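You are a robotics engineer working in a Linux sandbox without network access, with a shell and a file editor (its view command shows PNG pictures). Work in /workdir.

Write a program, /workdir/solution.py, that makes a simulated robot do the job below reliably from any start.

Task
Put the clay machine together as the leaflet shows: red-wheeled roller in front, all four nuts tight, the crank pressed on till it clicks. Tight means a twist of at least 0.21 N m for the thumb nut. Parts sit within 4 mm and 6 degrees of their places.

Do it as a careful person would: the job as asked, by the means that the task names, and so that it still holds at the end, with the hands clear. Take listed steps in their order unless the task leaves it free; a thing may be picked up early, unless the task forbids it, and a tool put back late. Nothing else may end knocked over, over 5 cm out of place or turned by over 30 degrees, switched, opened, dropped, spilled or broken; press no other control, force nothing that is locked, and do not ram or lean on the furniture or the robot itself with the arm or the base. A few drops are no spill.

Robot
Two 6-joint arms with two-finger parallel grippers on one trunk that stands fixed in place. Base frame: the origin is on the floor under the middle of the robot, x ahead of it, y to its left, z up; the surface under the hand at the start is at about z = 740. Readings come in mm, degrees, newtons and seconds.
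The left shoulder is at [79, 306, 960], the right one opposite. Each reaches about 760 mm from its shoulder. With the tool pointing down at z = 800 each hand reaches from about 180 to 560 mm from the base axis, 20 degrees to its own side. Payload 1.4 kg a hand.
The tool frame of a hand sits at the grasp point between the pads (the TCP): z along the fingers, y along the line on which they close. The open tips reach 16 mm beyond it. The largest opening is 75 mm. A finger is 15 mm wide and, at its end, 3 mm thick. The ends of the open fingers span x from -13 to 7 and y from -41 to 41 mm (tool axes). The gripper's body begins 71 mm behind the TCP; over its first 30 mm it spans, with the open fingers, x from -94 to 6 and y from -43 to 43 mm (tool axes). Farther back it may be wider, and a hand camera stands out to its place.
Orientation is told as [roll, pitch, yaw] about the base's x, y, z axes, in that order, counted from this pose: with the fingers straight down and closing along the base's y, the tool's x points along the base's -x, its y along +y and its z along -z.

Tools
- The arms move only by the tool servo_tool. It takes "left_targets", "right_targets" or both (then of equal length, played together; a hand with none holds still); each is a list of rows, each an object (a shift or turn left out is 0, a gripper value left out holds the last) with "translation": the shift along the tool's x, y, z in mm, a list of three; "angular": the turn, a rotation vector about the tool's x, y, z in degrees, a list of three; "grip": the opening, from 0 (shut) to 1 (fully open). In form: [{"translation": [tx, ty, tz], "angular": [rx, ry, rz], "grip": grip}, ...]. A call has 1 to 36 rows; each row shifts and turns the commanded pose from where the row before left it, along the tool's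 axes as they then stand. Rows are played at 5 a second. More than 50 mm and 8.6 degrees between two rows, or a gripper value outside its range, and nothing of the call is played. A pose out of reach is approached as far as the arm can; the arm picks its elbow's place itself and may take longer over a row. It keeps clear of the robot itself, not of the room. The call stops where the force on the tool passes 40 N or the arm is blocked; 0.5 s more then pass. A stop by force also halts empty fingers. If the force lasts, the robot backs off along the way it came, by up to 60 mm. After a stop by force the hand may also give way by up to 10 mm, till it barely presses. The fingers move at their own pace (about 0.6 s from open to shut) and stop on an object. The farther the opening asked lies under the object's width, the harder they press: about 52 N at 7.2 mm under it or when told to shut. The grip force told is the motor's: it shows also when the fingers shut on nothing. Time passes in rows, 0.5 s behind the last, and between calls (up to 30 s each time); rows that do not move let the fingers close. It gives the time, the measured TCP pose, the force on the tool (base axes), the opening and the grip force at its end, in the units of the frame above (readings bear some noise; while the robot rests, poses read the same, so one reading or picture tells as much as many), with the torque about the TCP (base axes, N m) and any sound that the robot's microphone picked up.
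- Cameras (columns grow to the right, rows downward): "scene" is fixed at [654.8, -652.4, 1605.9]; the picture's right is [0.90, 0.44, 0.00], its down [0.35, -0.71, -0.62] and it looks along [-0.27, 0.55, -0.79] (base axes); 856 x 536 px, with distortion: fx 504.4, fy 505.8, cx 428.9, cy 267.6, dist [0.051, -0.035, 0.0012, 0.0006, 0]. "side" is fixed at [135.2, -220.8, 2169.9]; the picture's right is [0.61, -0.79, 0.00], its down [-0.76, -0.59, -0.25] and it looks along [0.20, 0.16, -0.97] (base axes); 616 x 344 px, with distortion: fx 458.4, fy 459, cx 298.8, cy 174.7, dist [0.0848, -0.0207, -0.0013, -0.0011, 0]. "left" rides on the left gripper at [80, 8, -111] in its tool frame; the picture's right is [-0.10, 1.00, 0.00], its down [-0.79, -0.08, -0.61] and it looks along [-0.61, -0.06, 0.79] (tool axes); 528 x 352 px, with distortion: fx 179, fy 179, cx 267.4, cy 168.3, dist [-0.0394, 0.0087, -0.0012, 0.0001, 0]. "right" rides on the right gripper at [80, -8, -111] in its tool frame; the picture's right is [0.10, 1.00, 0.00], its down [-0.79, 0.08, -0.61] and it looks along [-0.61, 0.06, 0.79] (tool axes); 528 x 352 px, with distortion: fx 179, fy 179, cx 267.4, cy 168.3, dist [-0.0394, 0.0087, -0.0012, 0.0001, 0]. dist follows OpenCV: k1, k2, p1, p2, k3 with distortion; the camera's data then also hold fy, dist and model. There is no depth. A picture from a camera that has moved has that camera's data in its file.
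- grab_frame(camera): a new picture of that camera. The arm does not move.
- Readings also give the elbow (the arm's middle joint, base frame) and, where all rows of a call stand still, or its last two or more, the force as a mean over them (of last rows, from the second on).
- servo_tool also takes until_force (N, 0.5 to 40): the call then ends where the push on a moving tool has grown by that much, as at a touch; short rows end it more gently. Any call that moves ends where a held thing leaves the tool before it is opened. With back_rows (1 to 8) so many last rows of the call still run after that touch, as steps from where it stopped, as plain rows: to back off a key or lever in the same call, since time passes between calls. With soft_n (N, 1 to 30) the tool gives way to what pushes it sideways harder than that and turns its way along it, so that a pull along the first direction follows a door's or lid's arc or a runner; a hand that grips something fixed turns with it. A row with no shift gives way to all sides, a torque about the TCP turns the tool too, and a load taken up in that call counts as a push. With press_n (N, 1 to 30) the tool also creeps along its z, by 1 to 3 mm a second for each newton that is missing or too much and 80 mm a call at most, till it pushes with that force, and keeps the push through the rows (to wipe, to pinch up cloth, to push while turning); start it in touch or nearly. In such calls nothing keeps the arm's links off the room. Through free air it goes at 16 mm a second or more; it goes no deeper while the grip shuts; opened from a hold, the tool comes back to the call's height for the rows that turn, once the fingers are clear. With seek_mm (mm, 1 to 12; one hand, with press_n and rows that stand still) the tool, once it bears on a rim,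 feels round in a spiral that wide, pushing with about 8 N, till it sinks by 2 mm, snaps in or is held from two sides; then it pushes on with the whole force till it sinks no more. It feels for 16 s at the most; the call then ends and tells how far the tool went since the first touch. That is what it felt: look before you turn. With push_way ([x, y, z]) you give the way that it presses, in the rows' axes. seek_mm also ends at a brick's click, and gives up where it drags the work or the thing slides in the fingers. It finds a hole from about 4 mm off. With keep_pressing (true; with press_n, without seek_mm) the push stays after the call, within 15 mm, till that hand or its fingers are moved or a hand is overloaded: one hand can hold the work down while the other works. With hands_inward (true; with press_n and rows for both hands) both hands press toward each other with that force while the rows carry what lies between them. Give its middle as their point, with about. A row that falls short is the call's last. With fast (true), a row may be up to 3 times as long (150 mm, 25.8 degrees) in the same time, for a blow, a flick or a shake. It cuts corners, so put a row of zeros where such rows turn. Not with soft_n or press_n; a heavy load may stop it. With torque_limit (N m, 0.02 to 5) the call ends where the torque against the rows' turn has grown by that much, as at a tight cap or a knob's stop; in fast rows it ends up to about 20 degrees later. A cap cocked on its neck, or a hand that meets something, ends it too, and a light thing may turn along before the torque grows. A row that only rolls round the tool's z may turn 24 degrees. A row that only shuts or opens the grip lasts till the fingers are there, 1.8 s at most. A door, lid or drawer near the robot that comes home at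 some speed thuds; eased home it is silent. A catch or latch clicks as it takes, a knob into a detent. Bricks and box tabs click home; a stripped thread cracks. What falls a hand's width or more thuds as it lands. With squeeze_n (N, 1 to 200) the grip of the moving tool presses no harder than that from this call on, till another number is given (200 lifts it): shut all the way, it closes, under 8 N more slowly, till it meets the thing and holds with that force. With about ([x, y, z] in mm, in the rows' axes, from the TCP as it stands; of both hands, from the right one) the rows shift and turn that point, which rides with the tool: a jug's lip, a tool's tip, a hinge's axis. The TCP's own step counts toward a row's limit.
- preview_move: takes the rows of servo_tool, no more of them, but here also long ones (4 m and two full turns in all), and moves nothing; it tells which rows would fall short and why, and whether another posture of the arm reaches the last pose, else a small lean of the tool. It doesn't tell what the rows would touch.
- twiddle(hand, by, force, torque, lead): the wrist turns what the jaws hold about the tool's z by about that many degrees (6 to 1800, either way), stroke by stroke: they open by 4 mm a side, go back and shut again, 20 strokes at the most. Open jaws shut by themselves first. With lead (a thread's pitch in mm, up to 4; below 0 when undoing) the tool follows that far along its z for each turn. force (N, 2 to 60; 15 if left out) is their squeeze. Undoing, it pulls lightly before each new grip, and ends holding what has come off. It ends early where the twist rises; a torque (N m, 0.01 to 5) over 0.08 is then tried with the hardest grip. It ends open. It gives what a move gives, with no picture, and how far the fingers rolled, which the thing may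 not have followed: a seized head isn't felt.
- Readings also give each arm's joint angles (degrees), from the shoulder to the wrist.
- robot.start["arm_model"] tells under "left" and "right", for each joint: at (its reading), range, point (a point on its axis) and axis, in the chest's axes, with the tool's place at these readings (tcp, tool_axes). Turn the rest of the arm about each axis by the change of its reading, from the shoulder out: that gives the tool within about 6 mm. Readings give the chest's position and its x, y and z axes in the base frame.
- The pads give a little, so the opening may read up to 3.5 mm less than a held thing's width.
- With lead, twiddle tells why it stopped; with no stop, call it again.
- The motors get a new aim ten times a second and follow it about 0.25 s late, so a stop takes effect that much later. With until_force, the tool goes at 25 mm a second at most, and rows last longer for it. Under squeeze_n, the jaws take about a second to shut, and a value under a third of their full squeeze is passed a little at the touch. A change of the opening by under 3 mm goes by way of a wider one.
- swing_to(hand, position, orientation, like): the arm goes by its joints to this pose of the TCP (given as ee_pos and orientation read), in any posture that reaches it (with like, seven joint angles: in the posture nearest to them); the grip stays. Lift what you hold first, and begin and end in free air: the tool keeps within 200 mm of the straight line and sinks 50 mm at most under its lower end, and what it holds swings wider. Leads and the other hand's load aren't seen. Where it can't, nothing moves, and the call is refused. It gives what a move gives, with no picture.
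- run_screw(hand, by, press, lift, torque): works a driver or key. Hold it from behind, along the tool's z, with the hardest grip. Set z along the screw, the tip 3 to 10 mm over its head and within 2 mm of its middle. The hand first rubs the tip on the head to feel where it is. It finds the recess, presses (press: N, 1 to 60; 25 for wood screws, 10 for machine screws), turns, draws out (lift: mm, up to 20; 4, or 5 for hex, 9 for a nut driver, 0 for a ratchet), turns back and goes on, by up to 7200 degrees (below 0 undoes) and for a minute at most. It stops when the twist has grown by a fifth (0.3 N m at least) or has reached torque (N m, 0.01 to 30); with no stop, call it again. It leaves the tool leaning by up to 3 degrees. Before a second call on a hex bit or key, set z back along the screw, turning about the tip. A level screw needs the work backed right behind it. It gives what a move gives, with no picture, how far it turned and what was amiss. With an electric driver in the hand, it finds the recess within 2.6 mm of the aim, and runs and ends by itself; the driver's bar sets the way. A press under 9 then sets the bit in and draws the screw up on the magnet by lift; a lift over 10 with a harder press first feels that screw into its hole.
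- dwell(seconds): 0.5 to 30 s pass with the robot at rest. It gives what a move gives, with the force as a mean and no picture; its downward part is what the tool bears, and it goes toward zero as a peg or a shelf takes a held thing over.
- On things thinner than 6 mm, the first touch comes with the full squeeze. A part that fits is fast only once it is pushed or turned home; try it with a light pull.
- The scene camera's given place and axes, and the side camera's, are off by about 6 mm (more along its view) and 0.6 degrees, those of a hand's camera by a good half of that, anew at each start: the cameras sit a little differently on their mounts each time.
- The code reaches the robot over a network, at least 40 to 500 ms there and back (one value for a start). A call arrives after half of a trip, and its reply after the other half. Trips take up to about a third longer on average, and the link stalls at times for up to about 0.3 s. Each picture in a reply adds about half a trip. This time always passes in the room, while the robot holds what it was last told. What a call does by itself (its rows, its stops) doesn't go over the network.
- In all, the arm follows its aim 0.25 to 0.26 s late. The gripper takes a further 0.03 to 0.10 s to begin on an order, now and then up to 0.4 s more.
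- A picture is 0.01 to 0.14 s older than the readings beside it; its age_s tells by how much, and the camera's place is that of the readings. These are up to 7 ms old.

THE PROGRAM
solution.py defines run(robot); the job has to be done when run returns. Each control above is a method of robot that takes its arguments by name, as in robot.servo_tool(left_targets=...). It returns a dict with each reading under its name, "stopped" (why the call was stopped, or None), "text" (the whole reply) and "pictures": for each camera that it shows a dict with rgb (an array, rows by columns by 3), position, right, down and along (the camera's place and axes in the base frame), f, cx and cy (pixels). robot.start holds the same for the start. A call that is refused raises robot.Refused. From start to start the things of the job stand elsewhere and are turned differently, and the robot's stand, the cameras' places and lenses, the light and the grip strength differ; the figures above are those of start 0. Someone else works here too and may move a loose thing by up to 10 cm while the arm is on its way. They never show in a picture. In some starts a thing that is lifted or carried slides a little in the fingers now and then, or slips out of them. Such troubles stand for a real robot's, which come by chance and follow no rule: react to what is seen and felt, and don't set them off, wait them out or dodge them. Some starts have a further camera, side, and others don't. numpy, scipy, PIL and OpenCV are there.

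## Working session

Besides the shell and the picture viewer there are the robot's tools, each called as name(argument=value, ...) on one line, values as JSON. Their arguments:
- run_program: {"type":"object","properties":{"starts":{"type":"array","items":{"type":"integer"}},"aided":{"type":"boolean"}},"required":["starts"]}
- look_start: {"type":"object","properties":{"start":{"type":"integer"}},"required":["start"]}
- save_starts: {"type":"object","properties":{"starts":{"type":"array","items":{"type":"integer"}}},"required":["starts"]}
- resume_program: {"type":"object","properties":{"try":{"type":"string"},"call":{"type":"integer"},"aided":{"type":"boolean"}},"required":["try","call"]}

Start 0 reads:
time_s: 0.0
left_ee_pos: [301.2, 394.9, 1009.3]
left_orientation: [0.4, 1.3, 0.9]
left_contact_force: [0.7, 0.2, 0.6]
left_ft_torque: [-0.03, 0.04, 0.01]
left_width: 74.9
left_grip_force: 0.1
left_joint angles: [-18.1, 7.6, 0.0, 90.1, 83.5, 90.8, -17.2]
left_elbow: [114.7, 313.8, 1222.9]
right_ee_pos: [287.3, -270.8, 1010.8]
right_orientation: [0.7, -0.1, 0.4]
right_contact_force: [-0.2, -1.0, -0.4]
right_ft_torque: [0.02, -0.02, 0.01]
right_width: 74.8
right_grip_force: 0.2
right_joint angles: [5.8, 0.3, 0.0, 97.3, 82.2, 89.3, 5.4]
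right_elbow: [79.8, -298.2, 1224.9]
chest position: [-0.1, -0.1, 960.1]
chest axes: [[1.0, -0.0002, 0.0], [0.0002, 1.0, 0.0], [0.0, 0.0, 1.0]]
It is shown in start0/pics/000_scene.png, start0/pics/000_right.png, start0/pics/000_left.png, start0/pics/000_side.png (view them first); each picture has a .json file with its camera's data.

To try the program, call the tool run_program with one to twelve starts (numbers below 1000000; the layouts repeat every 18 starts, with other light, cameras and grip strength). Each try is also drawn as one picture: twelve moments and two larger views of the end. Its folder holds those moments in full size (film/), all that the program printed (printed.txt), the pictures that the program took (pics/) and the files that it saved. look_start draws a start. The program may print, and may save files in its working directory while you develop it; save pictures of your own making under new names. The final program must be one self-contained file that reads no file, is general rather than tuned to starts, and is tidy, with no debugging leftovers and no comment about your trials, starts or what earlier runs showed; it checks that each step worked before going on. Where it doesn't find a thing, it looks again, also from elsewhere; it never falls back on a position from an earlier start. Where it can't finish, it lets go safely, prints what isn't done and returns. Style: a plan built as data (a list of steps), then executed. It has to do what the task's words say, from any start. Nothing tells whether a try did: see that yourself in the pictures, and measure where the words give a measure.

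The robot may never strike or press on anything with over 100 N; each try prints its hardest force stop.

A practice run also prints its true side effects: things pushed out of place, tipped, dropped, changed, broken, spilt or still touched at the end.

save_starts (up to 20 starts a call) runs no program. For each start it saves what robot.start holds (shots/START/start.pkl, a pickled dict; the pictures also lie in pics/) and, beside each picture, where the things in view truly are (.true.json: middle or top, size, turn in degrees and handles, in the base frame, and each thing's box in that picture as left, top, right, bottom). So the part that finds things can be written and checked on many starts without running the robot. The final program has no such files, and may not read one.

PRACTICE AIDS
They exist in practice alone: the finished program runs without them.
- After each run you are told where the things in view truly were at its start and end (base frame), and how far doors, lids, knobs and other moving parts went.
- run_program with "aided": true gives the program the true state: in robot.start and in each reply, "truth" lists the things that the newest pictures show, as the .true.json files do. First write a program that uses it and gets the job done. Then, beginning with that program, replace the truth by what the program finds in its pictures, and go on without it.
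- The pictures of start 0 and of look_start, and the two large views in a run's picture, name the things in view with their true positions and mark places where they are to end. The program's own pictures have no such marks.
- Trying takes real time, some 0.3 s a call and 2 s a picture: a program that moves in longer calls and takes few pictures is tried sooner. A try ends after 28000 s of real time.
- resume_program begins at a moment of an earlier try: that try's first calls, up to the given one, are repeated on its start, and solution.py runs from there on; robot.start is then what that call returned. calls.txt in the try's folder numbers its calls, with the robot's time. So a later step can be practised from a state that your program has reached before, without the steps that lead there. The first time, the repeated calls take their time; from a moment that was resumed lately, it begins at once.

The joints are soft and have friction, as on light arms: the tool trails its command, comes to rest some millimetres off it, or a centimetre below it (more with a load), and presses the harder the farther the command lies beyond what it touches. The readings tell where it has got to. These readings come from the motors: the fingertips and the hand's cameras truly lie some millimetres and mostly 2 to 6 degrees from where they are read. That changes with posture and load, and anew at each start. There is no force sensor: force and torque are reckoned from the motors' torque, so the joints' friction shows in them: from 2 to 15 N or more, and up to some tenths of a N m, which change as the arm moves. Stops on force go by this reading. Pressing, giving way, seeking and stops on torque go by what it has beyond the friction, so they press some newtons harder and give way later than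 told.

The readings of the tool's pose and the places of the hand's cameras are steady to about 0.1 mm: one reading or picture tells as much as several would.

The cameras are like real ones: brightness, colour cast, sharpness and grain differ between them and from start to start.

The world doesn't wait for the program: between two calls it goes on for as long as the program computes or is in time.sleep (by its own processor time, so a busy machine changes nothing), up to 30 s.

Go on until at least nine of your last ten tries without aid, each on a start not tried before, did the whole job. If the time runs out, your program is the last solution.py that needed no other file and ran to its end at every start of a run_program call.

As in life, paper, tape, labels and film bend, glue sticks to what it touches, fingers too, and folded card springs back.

```bash
cd /workdir; ls -laR . | head -50; nproc; free -g; python3 -c "import cv2, numpy, scipy; print(cv2.__version__, numpy.__version__, scipy.__version__)"; for f in start0/pics/*.json; do echo $f; cat $f; echo; done
```

```text
.:
total 16
drwxr-xr-x  4 agent agent 4096 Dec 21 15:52 .
drwxr-xr-x 22 root  root  4096 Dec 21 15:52 ..
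drwxr-xr-x  2 agent agent 4096 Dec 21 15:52 pics
drwxr-xr-x  3 agent agent 4096 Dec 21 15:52 start0

./pics:
total 8
drwxr-xr-x 2 agent agent 4096 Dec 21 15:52 .
drwxr-xr-x 4 agent agent 4096 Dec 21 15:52 ..

./start0:
total 12
drwxr-xr-x 3 agent agent 4096 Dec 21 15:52 .
drwxr-xr-x 4 agent agent 4096 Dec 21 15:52 ..
drwxr-xr-x 2 agent agent 4096 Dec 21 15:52 pics

./start0/pics:
total 1356
drwxr-xr-x 2 agent agent   4096 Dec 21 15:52 .
drwxr-xr-x 3 agent agent   4096 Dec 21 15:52 ..
-rw-r--r-- 1 agent agent    275 Jan  1  1970 000_left.json
-rw-r--r-- 1 agent agent 241332 Jan  1  1970 000_left.png
-rw-r--r-- 1 agent agent    275 Jan  1  1970 000_right.json
-rw-r--r-- 1 agent agent 243710 Jan  1  1970 000_right.png
-rw-r--r-- 1 agent agent    272 Jan  1  1970 000_scene.json
-rw-r--r-- 1 agent agent 574606 Jan  1  1970 000_scene.png
-rw-r--r-- 1 agent agent    276 Jan  1  1970 000_side.json
-rw-r--r-- 1 agent agent 297764 Jan  1  1970 000_side.png
2
               total        used        free      shared  buff/cache   available
Mem:               3           0           3           0           0           3
Swap:              0           0           0
4.12.0 2.3.5 1.16.1
start0/pics/000_left.json
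{"position": [223.1, 401.1, 1121.6], "right": [0.0815, 0.9967, 0.0048], "down": [0.8016, -0.0685, 0.594], "along": [0.5923, -0.0446, -0.8045], "f": 179.0, "cx": 267.4, "cy": 168.3, "fy": 179.0, "dist": [-0.0394, 0.0087, -0.0012, 0.0001, 0], "model": "radial", "age_s": 0.032}
start0/pics/000_right.json
{"position": [206.6, -280.9, 1121.7], "right": [-0.1047, 0.9944, 0.0119], "down": [0.7847, 0.0753, 0.6153], "along": [0.6109, 0.0738, -0.7882], "f": 179.0, "cx": 267.4, "cy": 168.3, "fy": 179.0, "dist": [-0.0394, 0.0087, -0.0012, 0.0001, 0], "model": "radial", "age_s": 0.03}
start0/pics/000_scene.json
{"position": [654.8, -652.4, 1605.9], "right": [0.8958, 0.4445, 0.0], "down": [0.3499, -0.7051, -0.6168], "along": [-0.2742, 0.5525, -0.7871], "f": 504.4, "cx": 428.9, "cy": 267.6, "fy": 505.8, "dist": [0.051, -0.035, 0.0012, 0.0006, 0], "model": "radial", "age_s": 0.079}
start0/pics/000_side.json
{"position": [135.2, -220.8, 2169.9], "right": [0.6142, -0.7891, 0.0], "down": [-0.7631, -0.594, -0.2545], "along": [0.2009, 0.1564, -0.9671], "f": 458.4, "cx": 298.8, "cy": 174.7, "fy": 459.0, "dist": [0.0848, -0.0207, -0.0013, -0.0011, 0], "model": "radial", "age_s": 0.093}
```

View /workdir/start0/pics/000_scene.png

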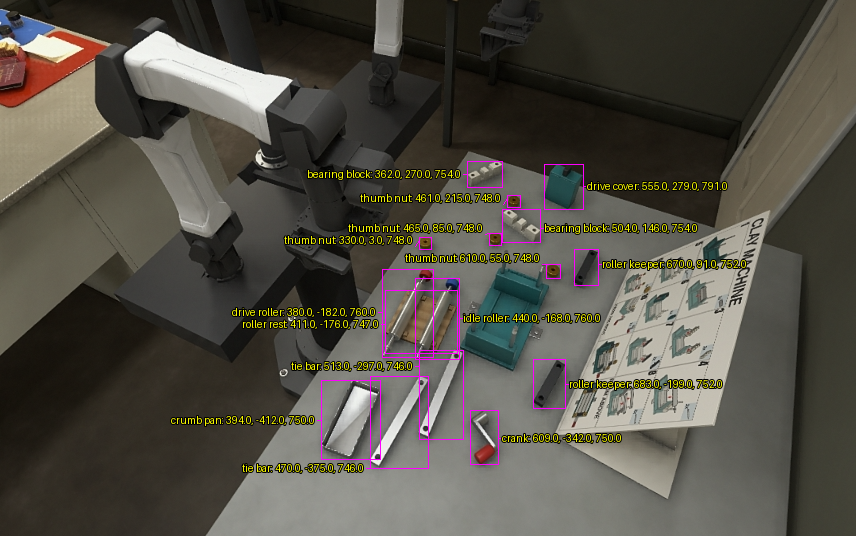

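View /workdir/start0/pics/000_right.png

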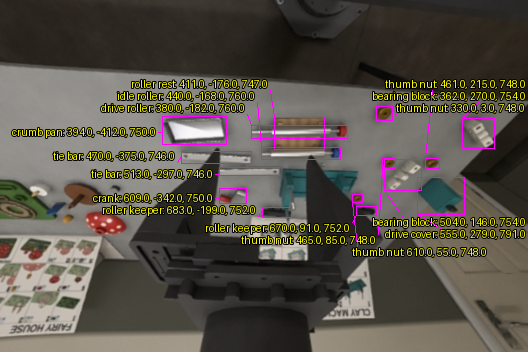

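View /workdir/start0/pics/000_left.png

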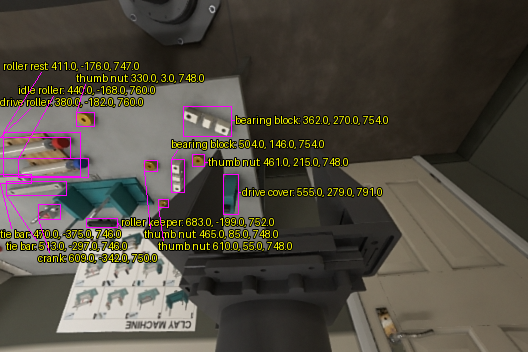

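View /workdir/start0/pics/000_side.png

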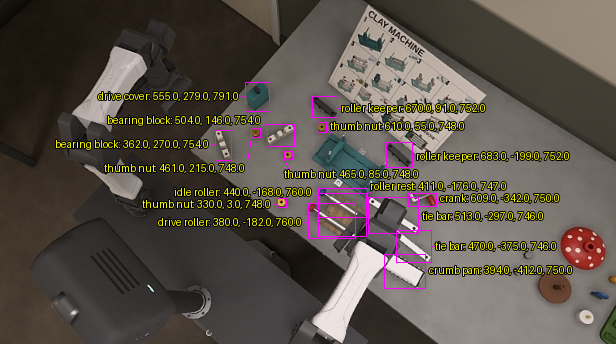

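save_starts(starts=[0,1,2,3,4,5,6,7,8,9,10,11,12,13,14,15,16,17])

```text
shots/0: start.pkl, pics/000_scene.true.json, pics/000_right.true.json, pics/000_left.true.json, pics/000_side.true.json
shots/1: start.pkl, pics/000_scene.true.json, pics/000_right.true.json, pics/000_left.true.json, pics/000_side.true.json
shots/2: start.pkl, pics/000_scene.true.json, pics/000_right.true.json, pics/000_left.true.json, pics/000_side.true.json
shots/3: start.pkl, pics/000_scene.true.json, pics/000_right.true.json, pics/000_left.true.json, pics/000_side.true.json
shots/4: start.pkl, pics/000_scene.true.json, pics/000_right.true.json, pics/000_left.true.json, pics/000_side.true.json
shots/5: start.pkl, pics/000_scene.true.json, pics/000_right.true.json, pics/000_left.true.json, pics/000_side.true.json
shots/6: start.pkl, pics/000_scene.true.json, pics/000_right.true.json, pics/000_left.true.json, pics/000_side.true.json
shots/7: start.pkl, pics/000_scene.true.json, pics/000_right.true.json, pics/000_left.true.json, pics/000_side.true.json
shots/8: start.pkl, pics/000_scene.true.json, pics/000_right.true.json, pics/000_left.true.json, pics/000_side.true.json
shots/9: start.pkl, pics/000_scene.true.json, pics/000_right.true.json, pics/000_left.true.json, pics/000_side.true.json
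shots/10: start.pkl, pics/000_scene.true.json, pics/000_right.true.json, pics/000_left.true.json, pics/000_side.true.json
shots/11: start.pkl, pics/000_scene.true.json, pics/000_right.true.json, pics/000_left.true.json, pics/000_side.true.json
shots/12: start.pkl, pics/000_scene.true.json, pics/000_right.true.json, pics/000_left.true.json, pics/000_side.true.json
shots/13: start.pkl, pics/000_scene.true.json, pics/000_right.true.json, pics/000_left.true.json, pics/000_side.true.json
shots/14: start.pkl, pics/000_scene.true.json, pics/000_right.true.json, pics/000_left.true.json, pics/000_side.true.json
shots/15: start.pkl, pics/000_scene.true.json, pics/000_right.true.json, pics/000_left.true.json, pics/000_side.true.json
shots/16: start.pkl, pics/000_scene.true.json, pics/000_right.true.json, pics/000_left.true.json, pics/000_side.true.json
shots/17: start.pkl, pics/000_scene.true.json, pics/000_right.true.json, pics/000_left.true.json, pics/000_side.true.json
```

```bash
cd /workdir; ls shots/0 shots/0/pics; cat shots/0/pics/000_scene.true.json; echo; python3 -c "
import pickle
d=pickle.load(open('shots/0/start.pkl','rb'))
for k,v in d.items():
    if k=='pictures':
        for c,p in v.items(): print(c,{a:(b.shape if hasattr(b,'shape') else b) for a,b in p.items()})
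    else: print(k,':',v)
"
```

```text
shots/0:
pics
start.pkl

shots/0/pics:
000_left.json
000_left.png
000_left.true.json
000_right.json
000_right.png
000_right.true.json
000_scene.json
000_scene.png
000_scene.true.json
000_side.json
000_side.png
000_side.true.json
{"time_s": 0.0, "things": [{"name": "crumb pan", "centre": [394.0, -412.0, 750.0], "size": [125.0, 55.0, 20.0], "yaw": -83.0, "tilt": 0, "foot_top_z": [740.0, 760.0], "box": [321, 380, 380, 459]}, {"name": "bearing block", "centre": [362.0, 270.0, 754.0], "size": [18.0, 94.0, 28.0], "yaw": -31.0, "tilt": 0, "foot_top_z": [740.0, 768.0], "box": [467, 161, 502, 187]}, {"name": "roller keeper", "centre": [683.0, -199.0, 752.0], "size": [18.0, 94.0, 23.0], "yaw": 172.0, "tilt": 0, "foot_top_z": [740.0, 763.0], "box": [533, 359, 565, 408]}, {"name": "tie bar", "centre": [470.0, -375.0, 746.0], "size": [172.0, 18.0, 12.0], "yaw": -92.0, "tilt": 0, "foot_top_z": [740.0, 752.0], "box": [370, 376, 428, 468]}, {"name": "bearing block", "centre": [504.0, 146.0, 754.0], "size": [18.0, 94.0, 28.0], "yaw": 70.0, "tilt": 0, "foot_top_z": [740.0, 768.0], "box": [502, 209, 540, 242]}, {"name": "roller keeper", "centre": [670.0, 91.0, 752.0], "size": [18.0, 94.0, 23.0], "yaw": 176.0, "tilt": 0, "foot_top_z": [740.0, 763.0], "box": [574, 249, 598, 285]}, {"name": "tie bar", "centre": [513.0, -297.0, 746.0], "size": [172.0, 18.0, 12.0], "yaw": 94.0, "tilt": 0, "foot_top_z": [740.0, 752.0], "box": [419, 350, 463, 439]}, {"name": "drive roller", "centre": [380.0, -182.0, 760.0], "size": [26.0, 26.0, 212.0], "yaw": 4.0, "tilt": 90, "foot_top_z": [746.0, 774.0], "box": [382, 269, 433, 357]}, {"name": "idle roller", "centre": [440.0, -168.0, 760.0], "size": [26.0, 26.0, 191.0], "yaw": 4.0, "tilt": 90, "foot_top_z": [746.0, 774.0],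 "box": [415, 278, 459, 359]}, {"name": "drive cover", "centre": [555.0, 279.0, 791.0], "size": [33.0, 66.0, 103.0], "yaw": 79.0, "tilt": 0, "foot_top_z": [740.0, 843.0], "box": [544, 164, 583, 209]}, {"name": "crank", "centre": [609.0, -342.0, 750.0], "size": [70.0, 21.0, 58.0], "yaw": -29.0, "tilt": 90, "foot_top_z": [739.0, 761.0], "box": [470, 410, 498, 464]}, {"name": "thumb nut", "centre": [461.0, 215.0, 748.0], "size": [28.0, 28.0, 16.0], "yaw": -126.0, "tilt": 0, "foot_top_z": [740.0, 756.0], "box": [507, 195, 520, 207]}, {"name": "thumb nut", "centre": [330.0, 3.0, 748.0], "size": [28.0, 28.0, 16.0], "yaw": -159.0, "tilt": 0, "foot_top_z": [740.0, 756.0], "box": [419, 237, 431, 249]}, {"name": "thumb nut", "centre": [465.0, 85.0, 748.0], "size": [28.0, 28.0, 16.0], "yaw": -23.0, "tilt": 0, "foot_top_z": [740.0, 756.0], "box": [489, 233, 501, 245]}, {"name": "thumb nut", "centre": [610.0, 55.0, 748.0], "size": [28.0, 28.0, 16.0], "yaw": -77.0, "tilt": 0, "foot_top_z": [740.0, 756.0], "box": [546, 264, 560, 278]}, {"name": "roller rest", "centre": [411.0, -176.0, 747.0], "size": [110.0, 110.0, 14.0], "yaw": -86.0, "tilt": 0, "foot_top_z": [740.0, 754.0], "box": [385, 290, 457, 353]}]}
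stopped : None
text : time_s: 0.0
left_ee_pos: [301.2, 394.9, 1009.3]
left_orientation: [0.4, 1.3, 0.9]
left_contact_force: [0.7, 0.2, 0.6]
left_ft_torque: [-0.03, 0.04, 0.01]
left_width: 74.9
left_grip_force: 0.1
left_joint angles: [-18.1, 7.6, 0.0, 90.1, 83.5, 90.8, -17.2]
left_elbow: [114.7, 313.8, 1222.9]
right_ee_pos: [287.3, -270.8, 1010.8]
right_orientation: [0.7, -0.1, 0.4]
right_contact_force: [-0.2, -1.0, -0.4]
right_ft_torque: [0.02, -0.02, 0.01]
right_width: 74.8
right_grip_force: 0.2
right_joint angles: [5.8, 0.3, 0.0, 97.3, 82.2, 89.3, 5.4]
right_elbow: [79.8, -298.2, 1224.9]
chest position: [-0.1, -0.1, 960.1]
chest axes: [[1.0, -0.0002, 0.0], [0.0002, 1.0, 0.0], [0.0, 0.0, 1.0]]
time_s : 0.0
left_ee_pos : [301.2, 394.9, 1009.3]
left_orientation : [0.4, 1.3, 0.9]
left_contact_force : [0.7, 0.2, 0.6]
left_ft_torque : [-0.03, 0.04, 0.01]
left_width : 74.9
left_grip_force : 0.1
left_joint angles : [-18.1, 7.6, 0.0, 90.1, 83.5, 90.8, -17.2]
left_elbow : [114.7, 313.8, 1222.9]
right_ee_pos : [287.3, -270.8, 1010.8]
right_orientation : [0.7, -0.1, 0.4]
right_contact_force : [-0.2, -1.0, -0.4]
right_ft_torque : [0.02, -0.02, 0.01]
right_width : 74.8
right_grip_force : 0.2
right_joint angles : [5.8, 0.3, 0.0, 97.3, 82.2, 89.3, 5.4]
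right_elbow : [79.8, -298.2, 1224.9]
chest position : [-0.1, -0.1, 960.1]
chest axes : [[1.0, -0.0002, 0.0], [0.0002, 1.0, 0.0], [0.0, 0.0, 1.0]]
scene {'position': (3,), 'right': (3,), 'down': (3,), 'along': (3,), 'f': 504.4, 'cx': 428.9, 'cy': 267.6, 'fy': 505.8, 'dist': (5,), 'model': 'radial', 'age_s': 0.079, 'rgb': (536, 856, 3)}
right {'position': (3,), 'right': (3,), 'down': (3,), 'along': (3,), 'f': 179.0, 'cx': 267.4, 'cy': 168.3, 'fy': 179.0, 'dist': (5,), 'model': 'radial', 'age_s': 0.03, 'rgb': (352, 528, 3)}
left {'position': (3,), 'right': (3,), 'down': (3,), 'along': (3,), 'f': 179.0, 'cx': 267.4, 'cy': 168.3, 'fy': 179.0, 'dist': (5,), 'model': 'radial', 'age_s': 0.032, 'rgb': (352, 528, 3)}
side {'position': (3,), 'right': (3,), 'down': (3,), 'along': (3,), 'f': 458.4, 'cx': 298.8, 'cy': 174.7, 'fy': 459.0, 'dist': (5,), 'model': 'radial', 'age_s': 0.093, 'rgb': (344, 616, 3)}
arm_model : {'left': {'at': [-18.14, 7.56, 0.0, 90.1, 83.46, 90.77, -17.19], 'range': [[-148.0, 173.0], [-88.0, 118.0], [0.0, 0.0], [2.0, 175.0], [-88.0, 88.0], [2.0, 178.0], [-118.0, 118.0]], 'point': [[60.0, 300.0, -40.9], [79.0, 306.2, 0.0], [79.0, 306.2, 0.0], [112.0, 317.0, 261.7], [350.4, 395.1, 288.5], [386.5, 406.9, 213.8], [348.2, 394.9, 179.3]], 'axis': [[0.0, 0.0, -1.0], [-0.3113, 0.9503, 0.0], [0.0, 0.0, 0.0], [-0.3113, 0.9503, 0.0], [-0.3113, 0.9503, 0.0], [0.9501, 0.3112, -0.0195], [0.0227, -0.0067, 0.9997]], 'slides': [False, False, False, False, False, False, False], 'tcp': [301.2, 395.0, 49.3], 'tool_axes': [[-0.9996, -0.0165, 0.0226], [-0.0163, 0.9998, 0.0071], [-0.0227, 0.0067, -0.9997]]}, 'right': {'at': [5.82, 0.29, 0.0, 97.29, 82.23, 89.31, 5.37], 'range': [[-148.0, 173.0], [-88.0, 118.0], [0.0, 0.0], [2.0, 175.0], [-88.0, 88.0], [2.0, 178.0], [-118.0, 118.0]],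 'point': [[60.0, -300.0, -40.9], [79.9, -297.9, 0.0], [79.9, -297.9, 0.0], [81.2, -297.8, 264.0], [330.7, -272.4, 291.2], [370.2, -268.4, 217.3], [331.0, -272.0, 181.9]], 'axis': [[0.0, 0.0, 1.0], [-0.1013, 0.9949, 0.0], [0.0, 0.0, 0.0], [-0.1013, 0.9949, 0.0], [-0.1013, 0.9949, 0.0], [-0.9949, -0.1013, -0.0034], [0.0021, 0.0124, -0.9999]], 'slides': [False, False, False, False, False, False, False], 'tcp': [287.3, -270.7, 50.8], 'tool_axes': [[-1.0, -0.0077, -0.0022], [-0.0077, 0.9999, 0.0124], [0.0021, 0.0124, -0.9999]]}}
```

```bash
cd /workdir; mkdir -p v; python3 -c "
from PIL import Image
im=Image.open('shots/0/pics/000_scene.png'); im.crop((300,130,800,500)).resize((1500,1110),Image.LANCZOS).save('v/a.png')
im.crop((540,200,790,470)).resize((1250,1350),Image.LANCZOS).save('v/b.png')
"
```

```text
(no output)
```

View /workdir/v/a.png

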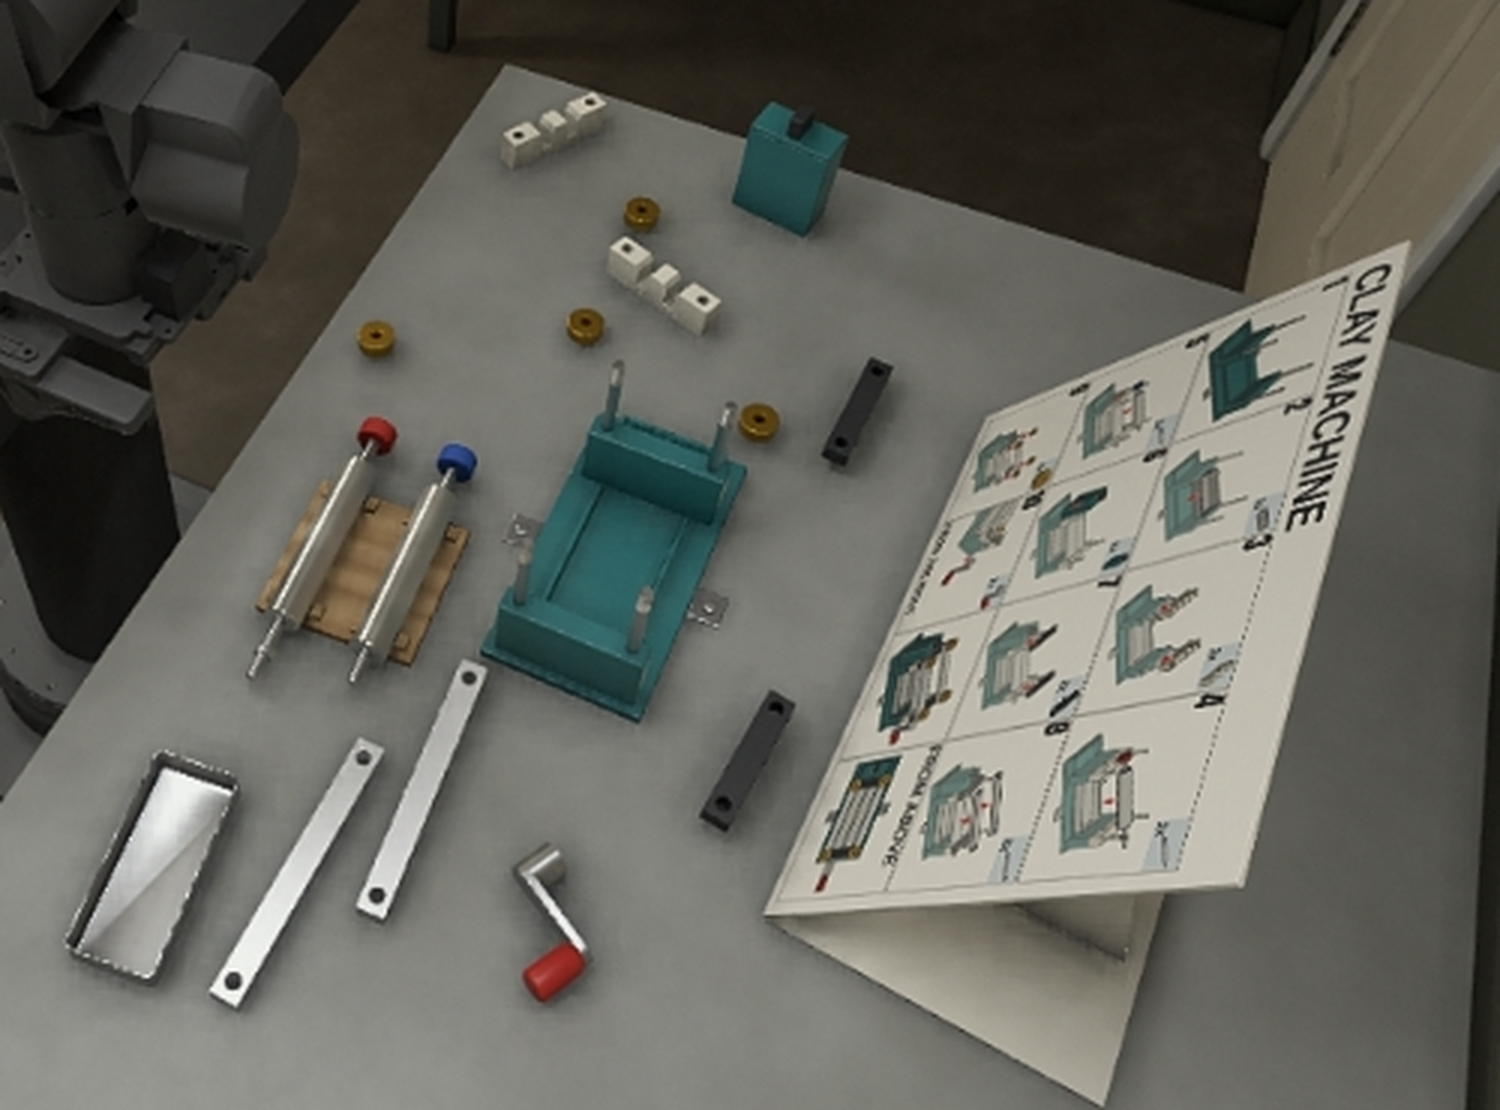

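look_start(start=1)

```text
time_s: 0.0
left_ee_pos: [294.2, 407.1, 1010.7]
left_orientation: [0.1, 1.2, 0.8]
left_contact_force: [-0.7, -0.1, -0.7]
left_ft_torque: [-0.01, 0.03, 0.01]
left_width: 75.1
left_grip_force: 0.0
left_joint angles: [-20.9, 7.0, 0.0, 90.4, 83.7, 90.6, -20.1]
left_elbow: [108.6, 319.9, 1221.8]
right_ee_pos: [324.2, -264.0, 1011.6]
right_orientation: [0.2, 0.0, 0.4]
right_contact_force: [-0.5, 0.0, -0.4]
right_ft_torque: [-0.01, 0.0, 0.02]
right_width: 74.8
right_grip_force: 0.0
right_joint angles: [6.6, 8.7, 0.0, 87.9, 83.3, 89.8, 6.2]
right_elbow: [118.4, -291.9, 1220.7]
chest position: [0.0, -0.1, 960.1]
chest axes: [[1.0, -0.0002, 0.0], [0.0002, 1.0, 0.0], [0.0, 0.0, 1.0]]
pictures: runs/002_start1/pics/000_scene.png, runs/002_start1/pics/000_right.png, runs/002_start1/pics/000_left.png, runs/002_start1/pics/000_side.png
```

```bash
cd /workdir; python3 -c "
from PIL import Image
import json,pickle
for k in range(2):
    W=Image.new('RGB',(3*640,3*420))
    for i in range(9):
        s=k*9+i
        im=Image.open(f'shots/{s}/pics/000_scene.png').crop((216,116,856,536))
        W.paste(im,((i%3)*640,(i//3)*420))
    W.save(f'v/all{k}.png')
for s in range(18):
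    d=pickle.load(open(f'shots/{s}/start.pkl','rb'))
    print(s,d['left_ee_pos'],d['right_ee_pos'],d['chest position'],{c:(p['rgb'].shape[:2],p['f'],[round(x) for x in p['position']]) for c,p in d['pictures'].items()})
"
```

```text
0 [301.2, 394.9, 1009.3] [287.3, -270.8, 1010.8] [-0.1, -0.1, 960.1] {'scene': ((536, 856), 504.4, [655, -652, 1606]), 'right': ((352, 528), 179.0, [207, -281, 1122]), 'left': ((352, 528), 179.0, [223, 401, 1122]), 'side': ((344, 616), 458.4, [135, -221, 2170])}
1 [294.2, 407.1, 1010.7] [324.2, -264.0, 1011.6] [0.0, -0.1, 960.1] {'scene': ((536, 856), 702.8, [71, 430, 1735]), 'right': ((352, 528), 179.0, [244, -273, 1123]), 'left': ((352, 528), 179.0, [216, 414, 1123]), 'side': ((344, 616), 458.4, [82, 66, 2223])}
2 [265.3, 68.3, 1013.6] [303.2, -253.2, 1011.6] [0.1, 0.0, 960.1] {'scene': ((536, 856), 562.3, [190, 628, 1575]), 'right': ((352, 528), 179.0, [223, -263, 1123]), 'left': ((352, 528), 179.0, [183, 78, 1123]), 'side': ((344, 616), 442.5, [649, 231, 2171])}
3 [71.5, 572.4, 1003.7] [306.1, -299.2, 1008.6] [0.1, -0.1, 959.9] {'scene': ((536, 856), 652.0, [806, -195, 1724]), 'right': ((352, 528), 179.0, [225, -309, 1120]), 'left': ((352, 528), 179.0, [-9, 580, 1114]), 'side': ((344, 616), 458.4, [289, -140, 2284])}
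4 [256.1, 469.8, 1009.7] [262.0, -78.0, 1011.4] [0.1, -0.1, 960.0] {'scene': ((536, 856), 647.9, [694, -612, 1979]), 'right': ((352, 528), 179.0, [181, -86, 1122]), 'left': ((352, 528), 179.0, [176, 475, 1120]), 'side': ((344, 616), 458.4, [-111, -450, 1979])}
5 [279.2, 440.7, 1009.2] [282.5, -179.2, 1010.8] [-0.0, -0.1, 960.0] {'scene': ((536, 856), 702.8, [-230, -1262, 1756]), 'right': ((352, 528), 179.0, [202, -187, 1122]), 'left': ((352, 528), 179.0, [200, 448, 1120]), 'side': ((344, 616), 409.8, [587, 59, 1862])}
6 [306.5, 301.3, 1008.7] [291.1, -267.3, 1011.5] [-0.0, 0.0, 960.1] {'scene': ((536, 856), 544.4, [694, 585, 1514]), 'right': ((352, 528), 179.0, [210, -276, 1122]), 'left': ((352, 528), 179.0, [226, 308, 1119]), 'side': ((344, 616), 285.4, [262, -397, 1805])}
7 [283.3, 439.1, 1011.5] [325.2, -222.9, 1011.5] [0.0, -0.1, 960.0] {'scene': ((536, 856), 555.5, [711, -476, 1673]), 'right': ((352, 528), 179.0, [245, -233, 1123]), 'left': ((352, 528), 179.0, [203, 446, 1122]), 'side': ((344, 616), 420.5, [155, 223, 1814])}
8 [306.5, 302.7, 1008.2] [284.7, -274.5, 1011.3] [-0.2, -0.0, 960.0] {'scene': ((536, 856), 522.8, [423, -884, 1429]), 'right': ((352, 528), 179.0, [204, -284, 1122]), 'left': ((352, 528), 179.0, [226, 311, 1118]), 'side': ((344, 616), 325.5, [209, -324, 1807])}
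9 [306.9, 300.5, 1007.3] [253.6, -299.7, 1010.9] [-0.0, -0.2, 960.1] {'scene': ((536, 856), 702.8, [42, -1464, 1900]), 'right': ((352, 528), 179.0, [173, -310, 1122]), 'left': ((352, 528), 179.0, [227, 309, 1118]), 'side': ((344, 616), 282.2, [304, -401, 1834])}
10 [254.6, 475.2, 1007.5] [259.8, -84.4, 1011.4] [-0.1, 0.1, 960.0] {'scene': ((536, 856), 636.2, [918, 175, 1693]), 'right': ((352, 528), 179.0, [179, -93, 1122]), 'left': ((352, 528), 179.0, [175, 482, 1119]), 'side': ((344, 616), 357.2, [243, 120, 1860])}
11 [310.5, 247.8, 1011.3] [266.7, -39.6, 1012.3] [-0.0, 0.1, 960.0] {'scene': ((536, 856), 702.8, [-115, 1035, 1683]), 'right': ((352, 528), 179.0, [187, -50, 1124]), 'left': ((352, 528), 179.0, [230, 254, 1122]), 'side': ((344, 616), 311.9, [597, 237, 1874])}
12 [281.3, 435.4, 1009.0] [277.9, -184.8, 1011.4] [-0.1, -0.0, 960.2] {'scene': ((536, 856), 497.8, [632, -561, 1640]), 'right': ((352, 528), 179.0, [198, -195, 1123]), 'left': ((352, 528), 179.0, [202, 442, 1121]), 'side': ((344, 616), 458.4, [-200, -1309, 1758])}
13 [306.9, 295.7, 1008.5] [304.4, -248.9, 1011.5] [-0.1, -0.2, 960.1] {'scene': ((536, 856), 526.3, [916, 529, 1409]), 'right': ((352, 528), 179.0, [224, -260, 1123]), 'left': ((352, 528), 179.0, [226, 308, 1118]), 'side': ((344, 616), 457.6, [24, -181, 2151])}
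14 [307.0, 297.1, 1009.1] [336.5, -261.1, 1012.4] [-0.1, 0.0, 960.0] {'scene': ((536, 856), 476.9, [856, 411, 1663]), 'right': ((352, 528), 179.0, [256, -271, 1123]), 'left': ((352, 528), 179.0, [226, 307, 1119]), 'side': ((344, 616), 418.8, [95, -402, 2185])}
15 [273.3, 449.5, 1011.6] [291.7, -159.0, 1012.0] [-0.1, -0.1, 960.1] {'scene': ((536, 856), 702.8, [47, -694, 1921]), 'right': ((352, 528), 179.0, [212, -169, 1124]), 'left': ((352, 528), 179.0, [192, 456, 1122]), 'side': ((344, 616), 336.0, [271, 30, 1871])}
16 [277.5, 440.3, 1010.7] [275.5, -187.7, 1011.6] [-0.1, 0.1, 960.0] {'scene': ((536, 856), 519.4, [450, -744, 1427]), 'right': ((352, 528), 179.0, [196, -198, 1123]), 'left': ((352, 528), 179.0, [198, 446, 1122]), 'side': ((344, 616), 362.2, [206, 292, 1816])}
17 [288.2, 418.1, 1009.1] [315.6, -236.0, 1012.4] [0.2, 0.0, 960.0] {'scene': ((536, 856), 536.1, [518, -904, 1453]), 'right': ((352, 528), 179.0, [235, -246, 1123]), 'left': ((352, 528), 179.0, [210, 424, 1122]), 'side': ((344, 616), 364.0, [226, 15, 1926])}
```

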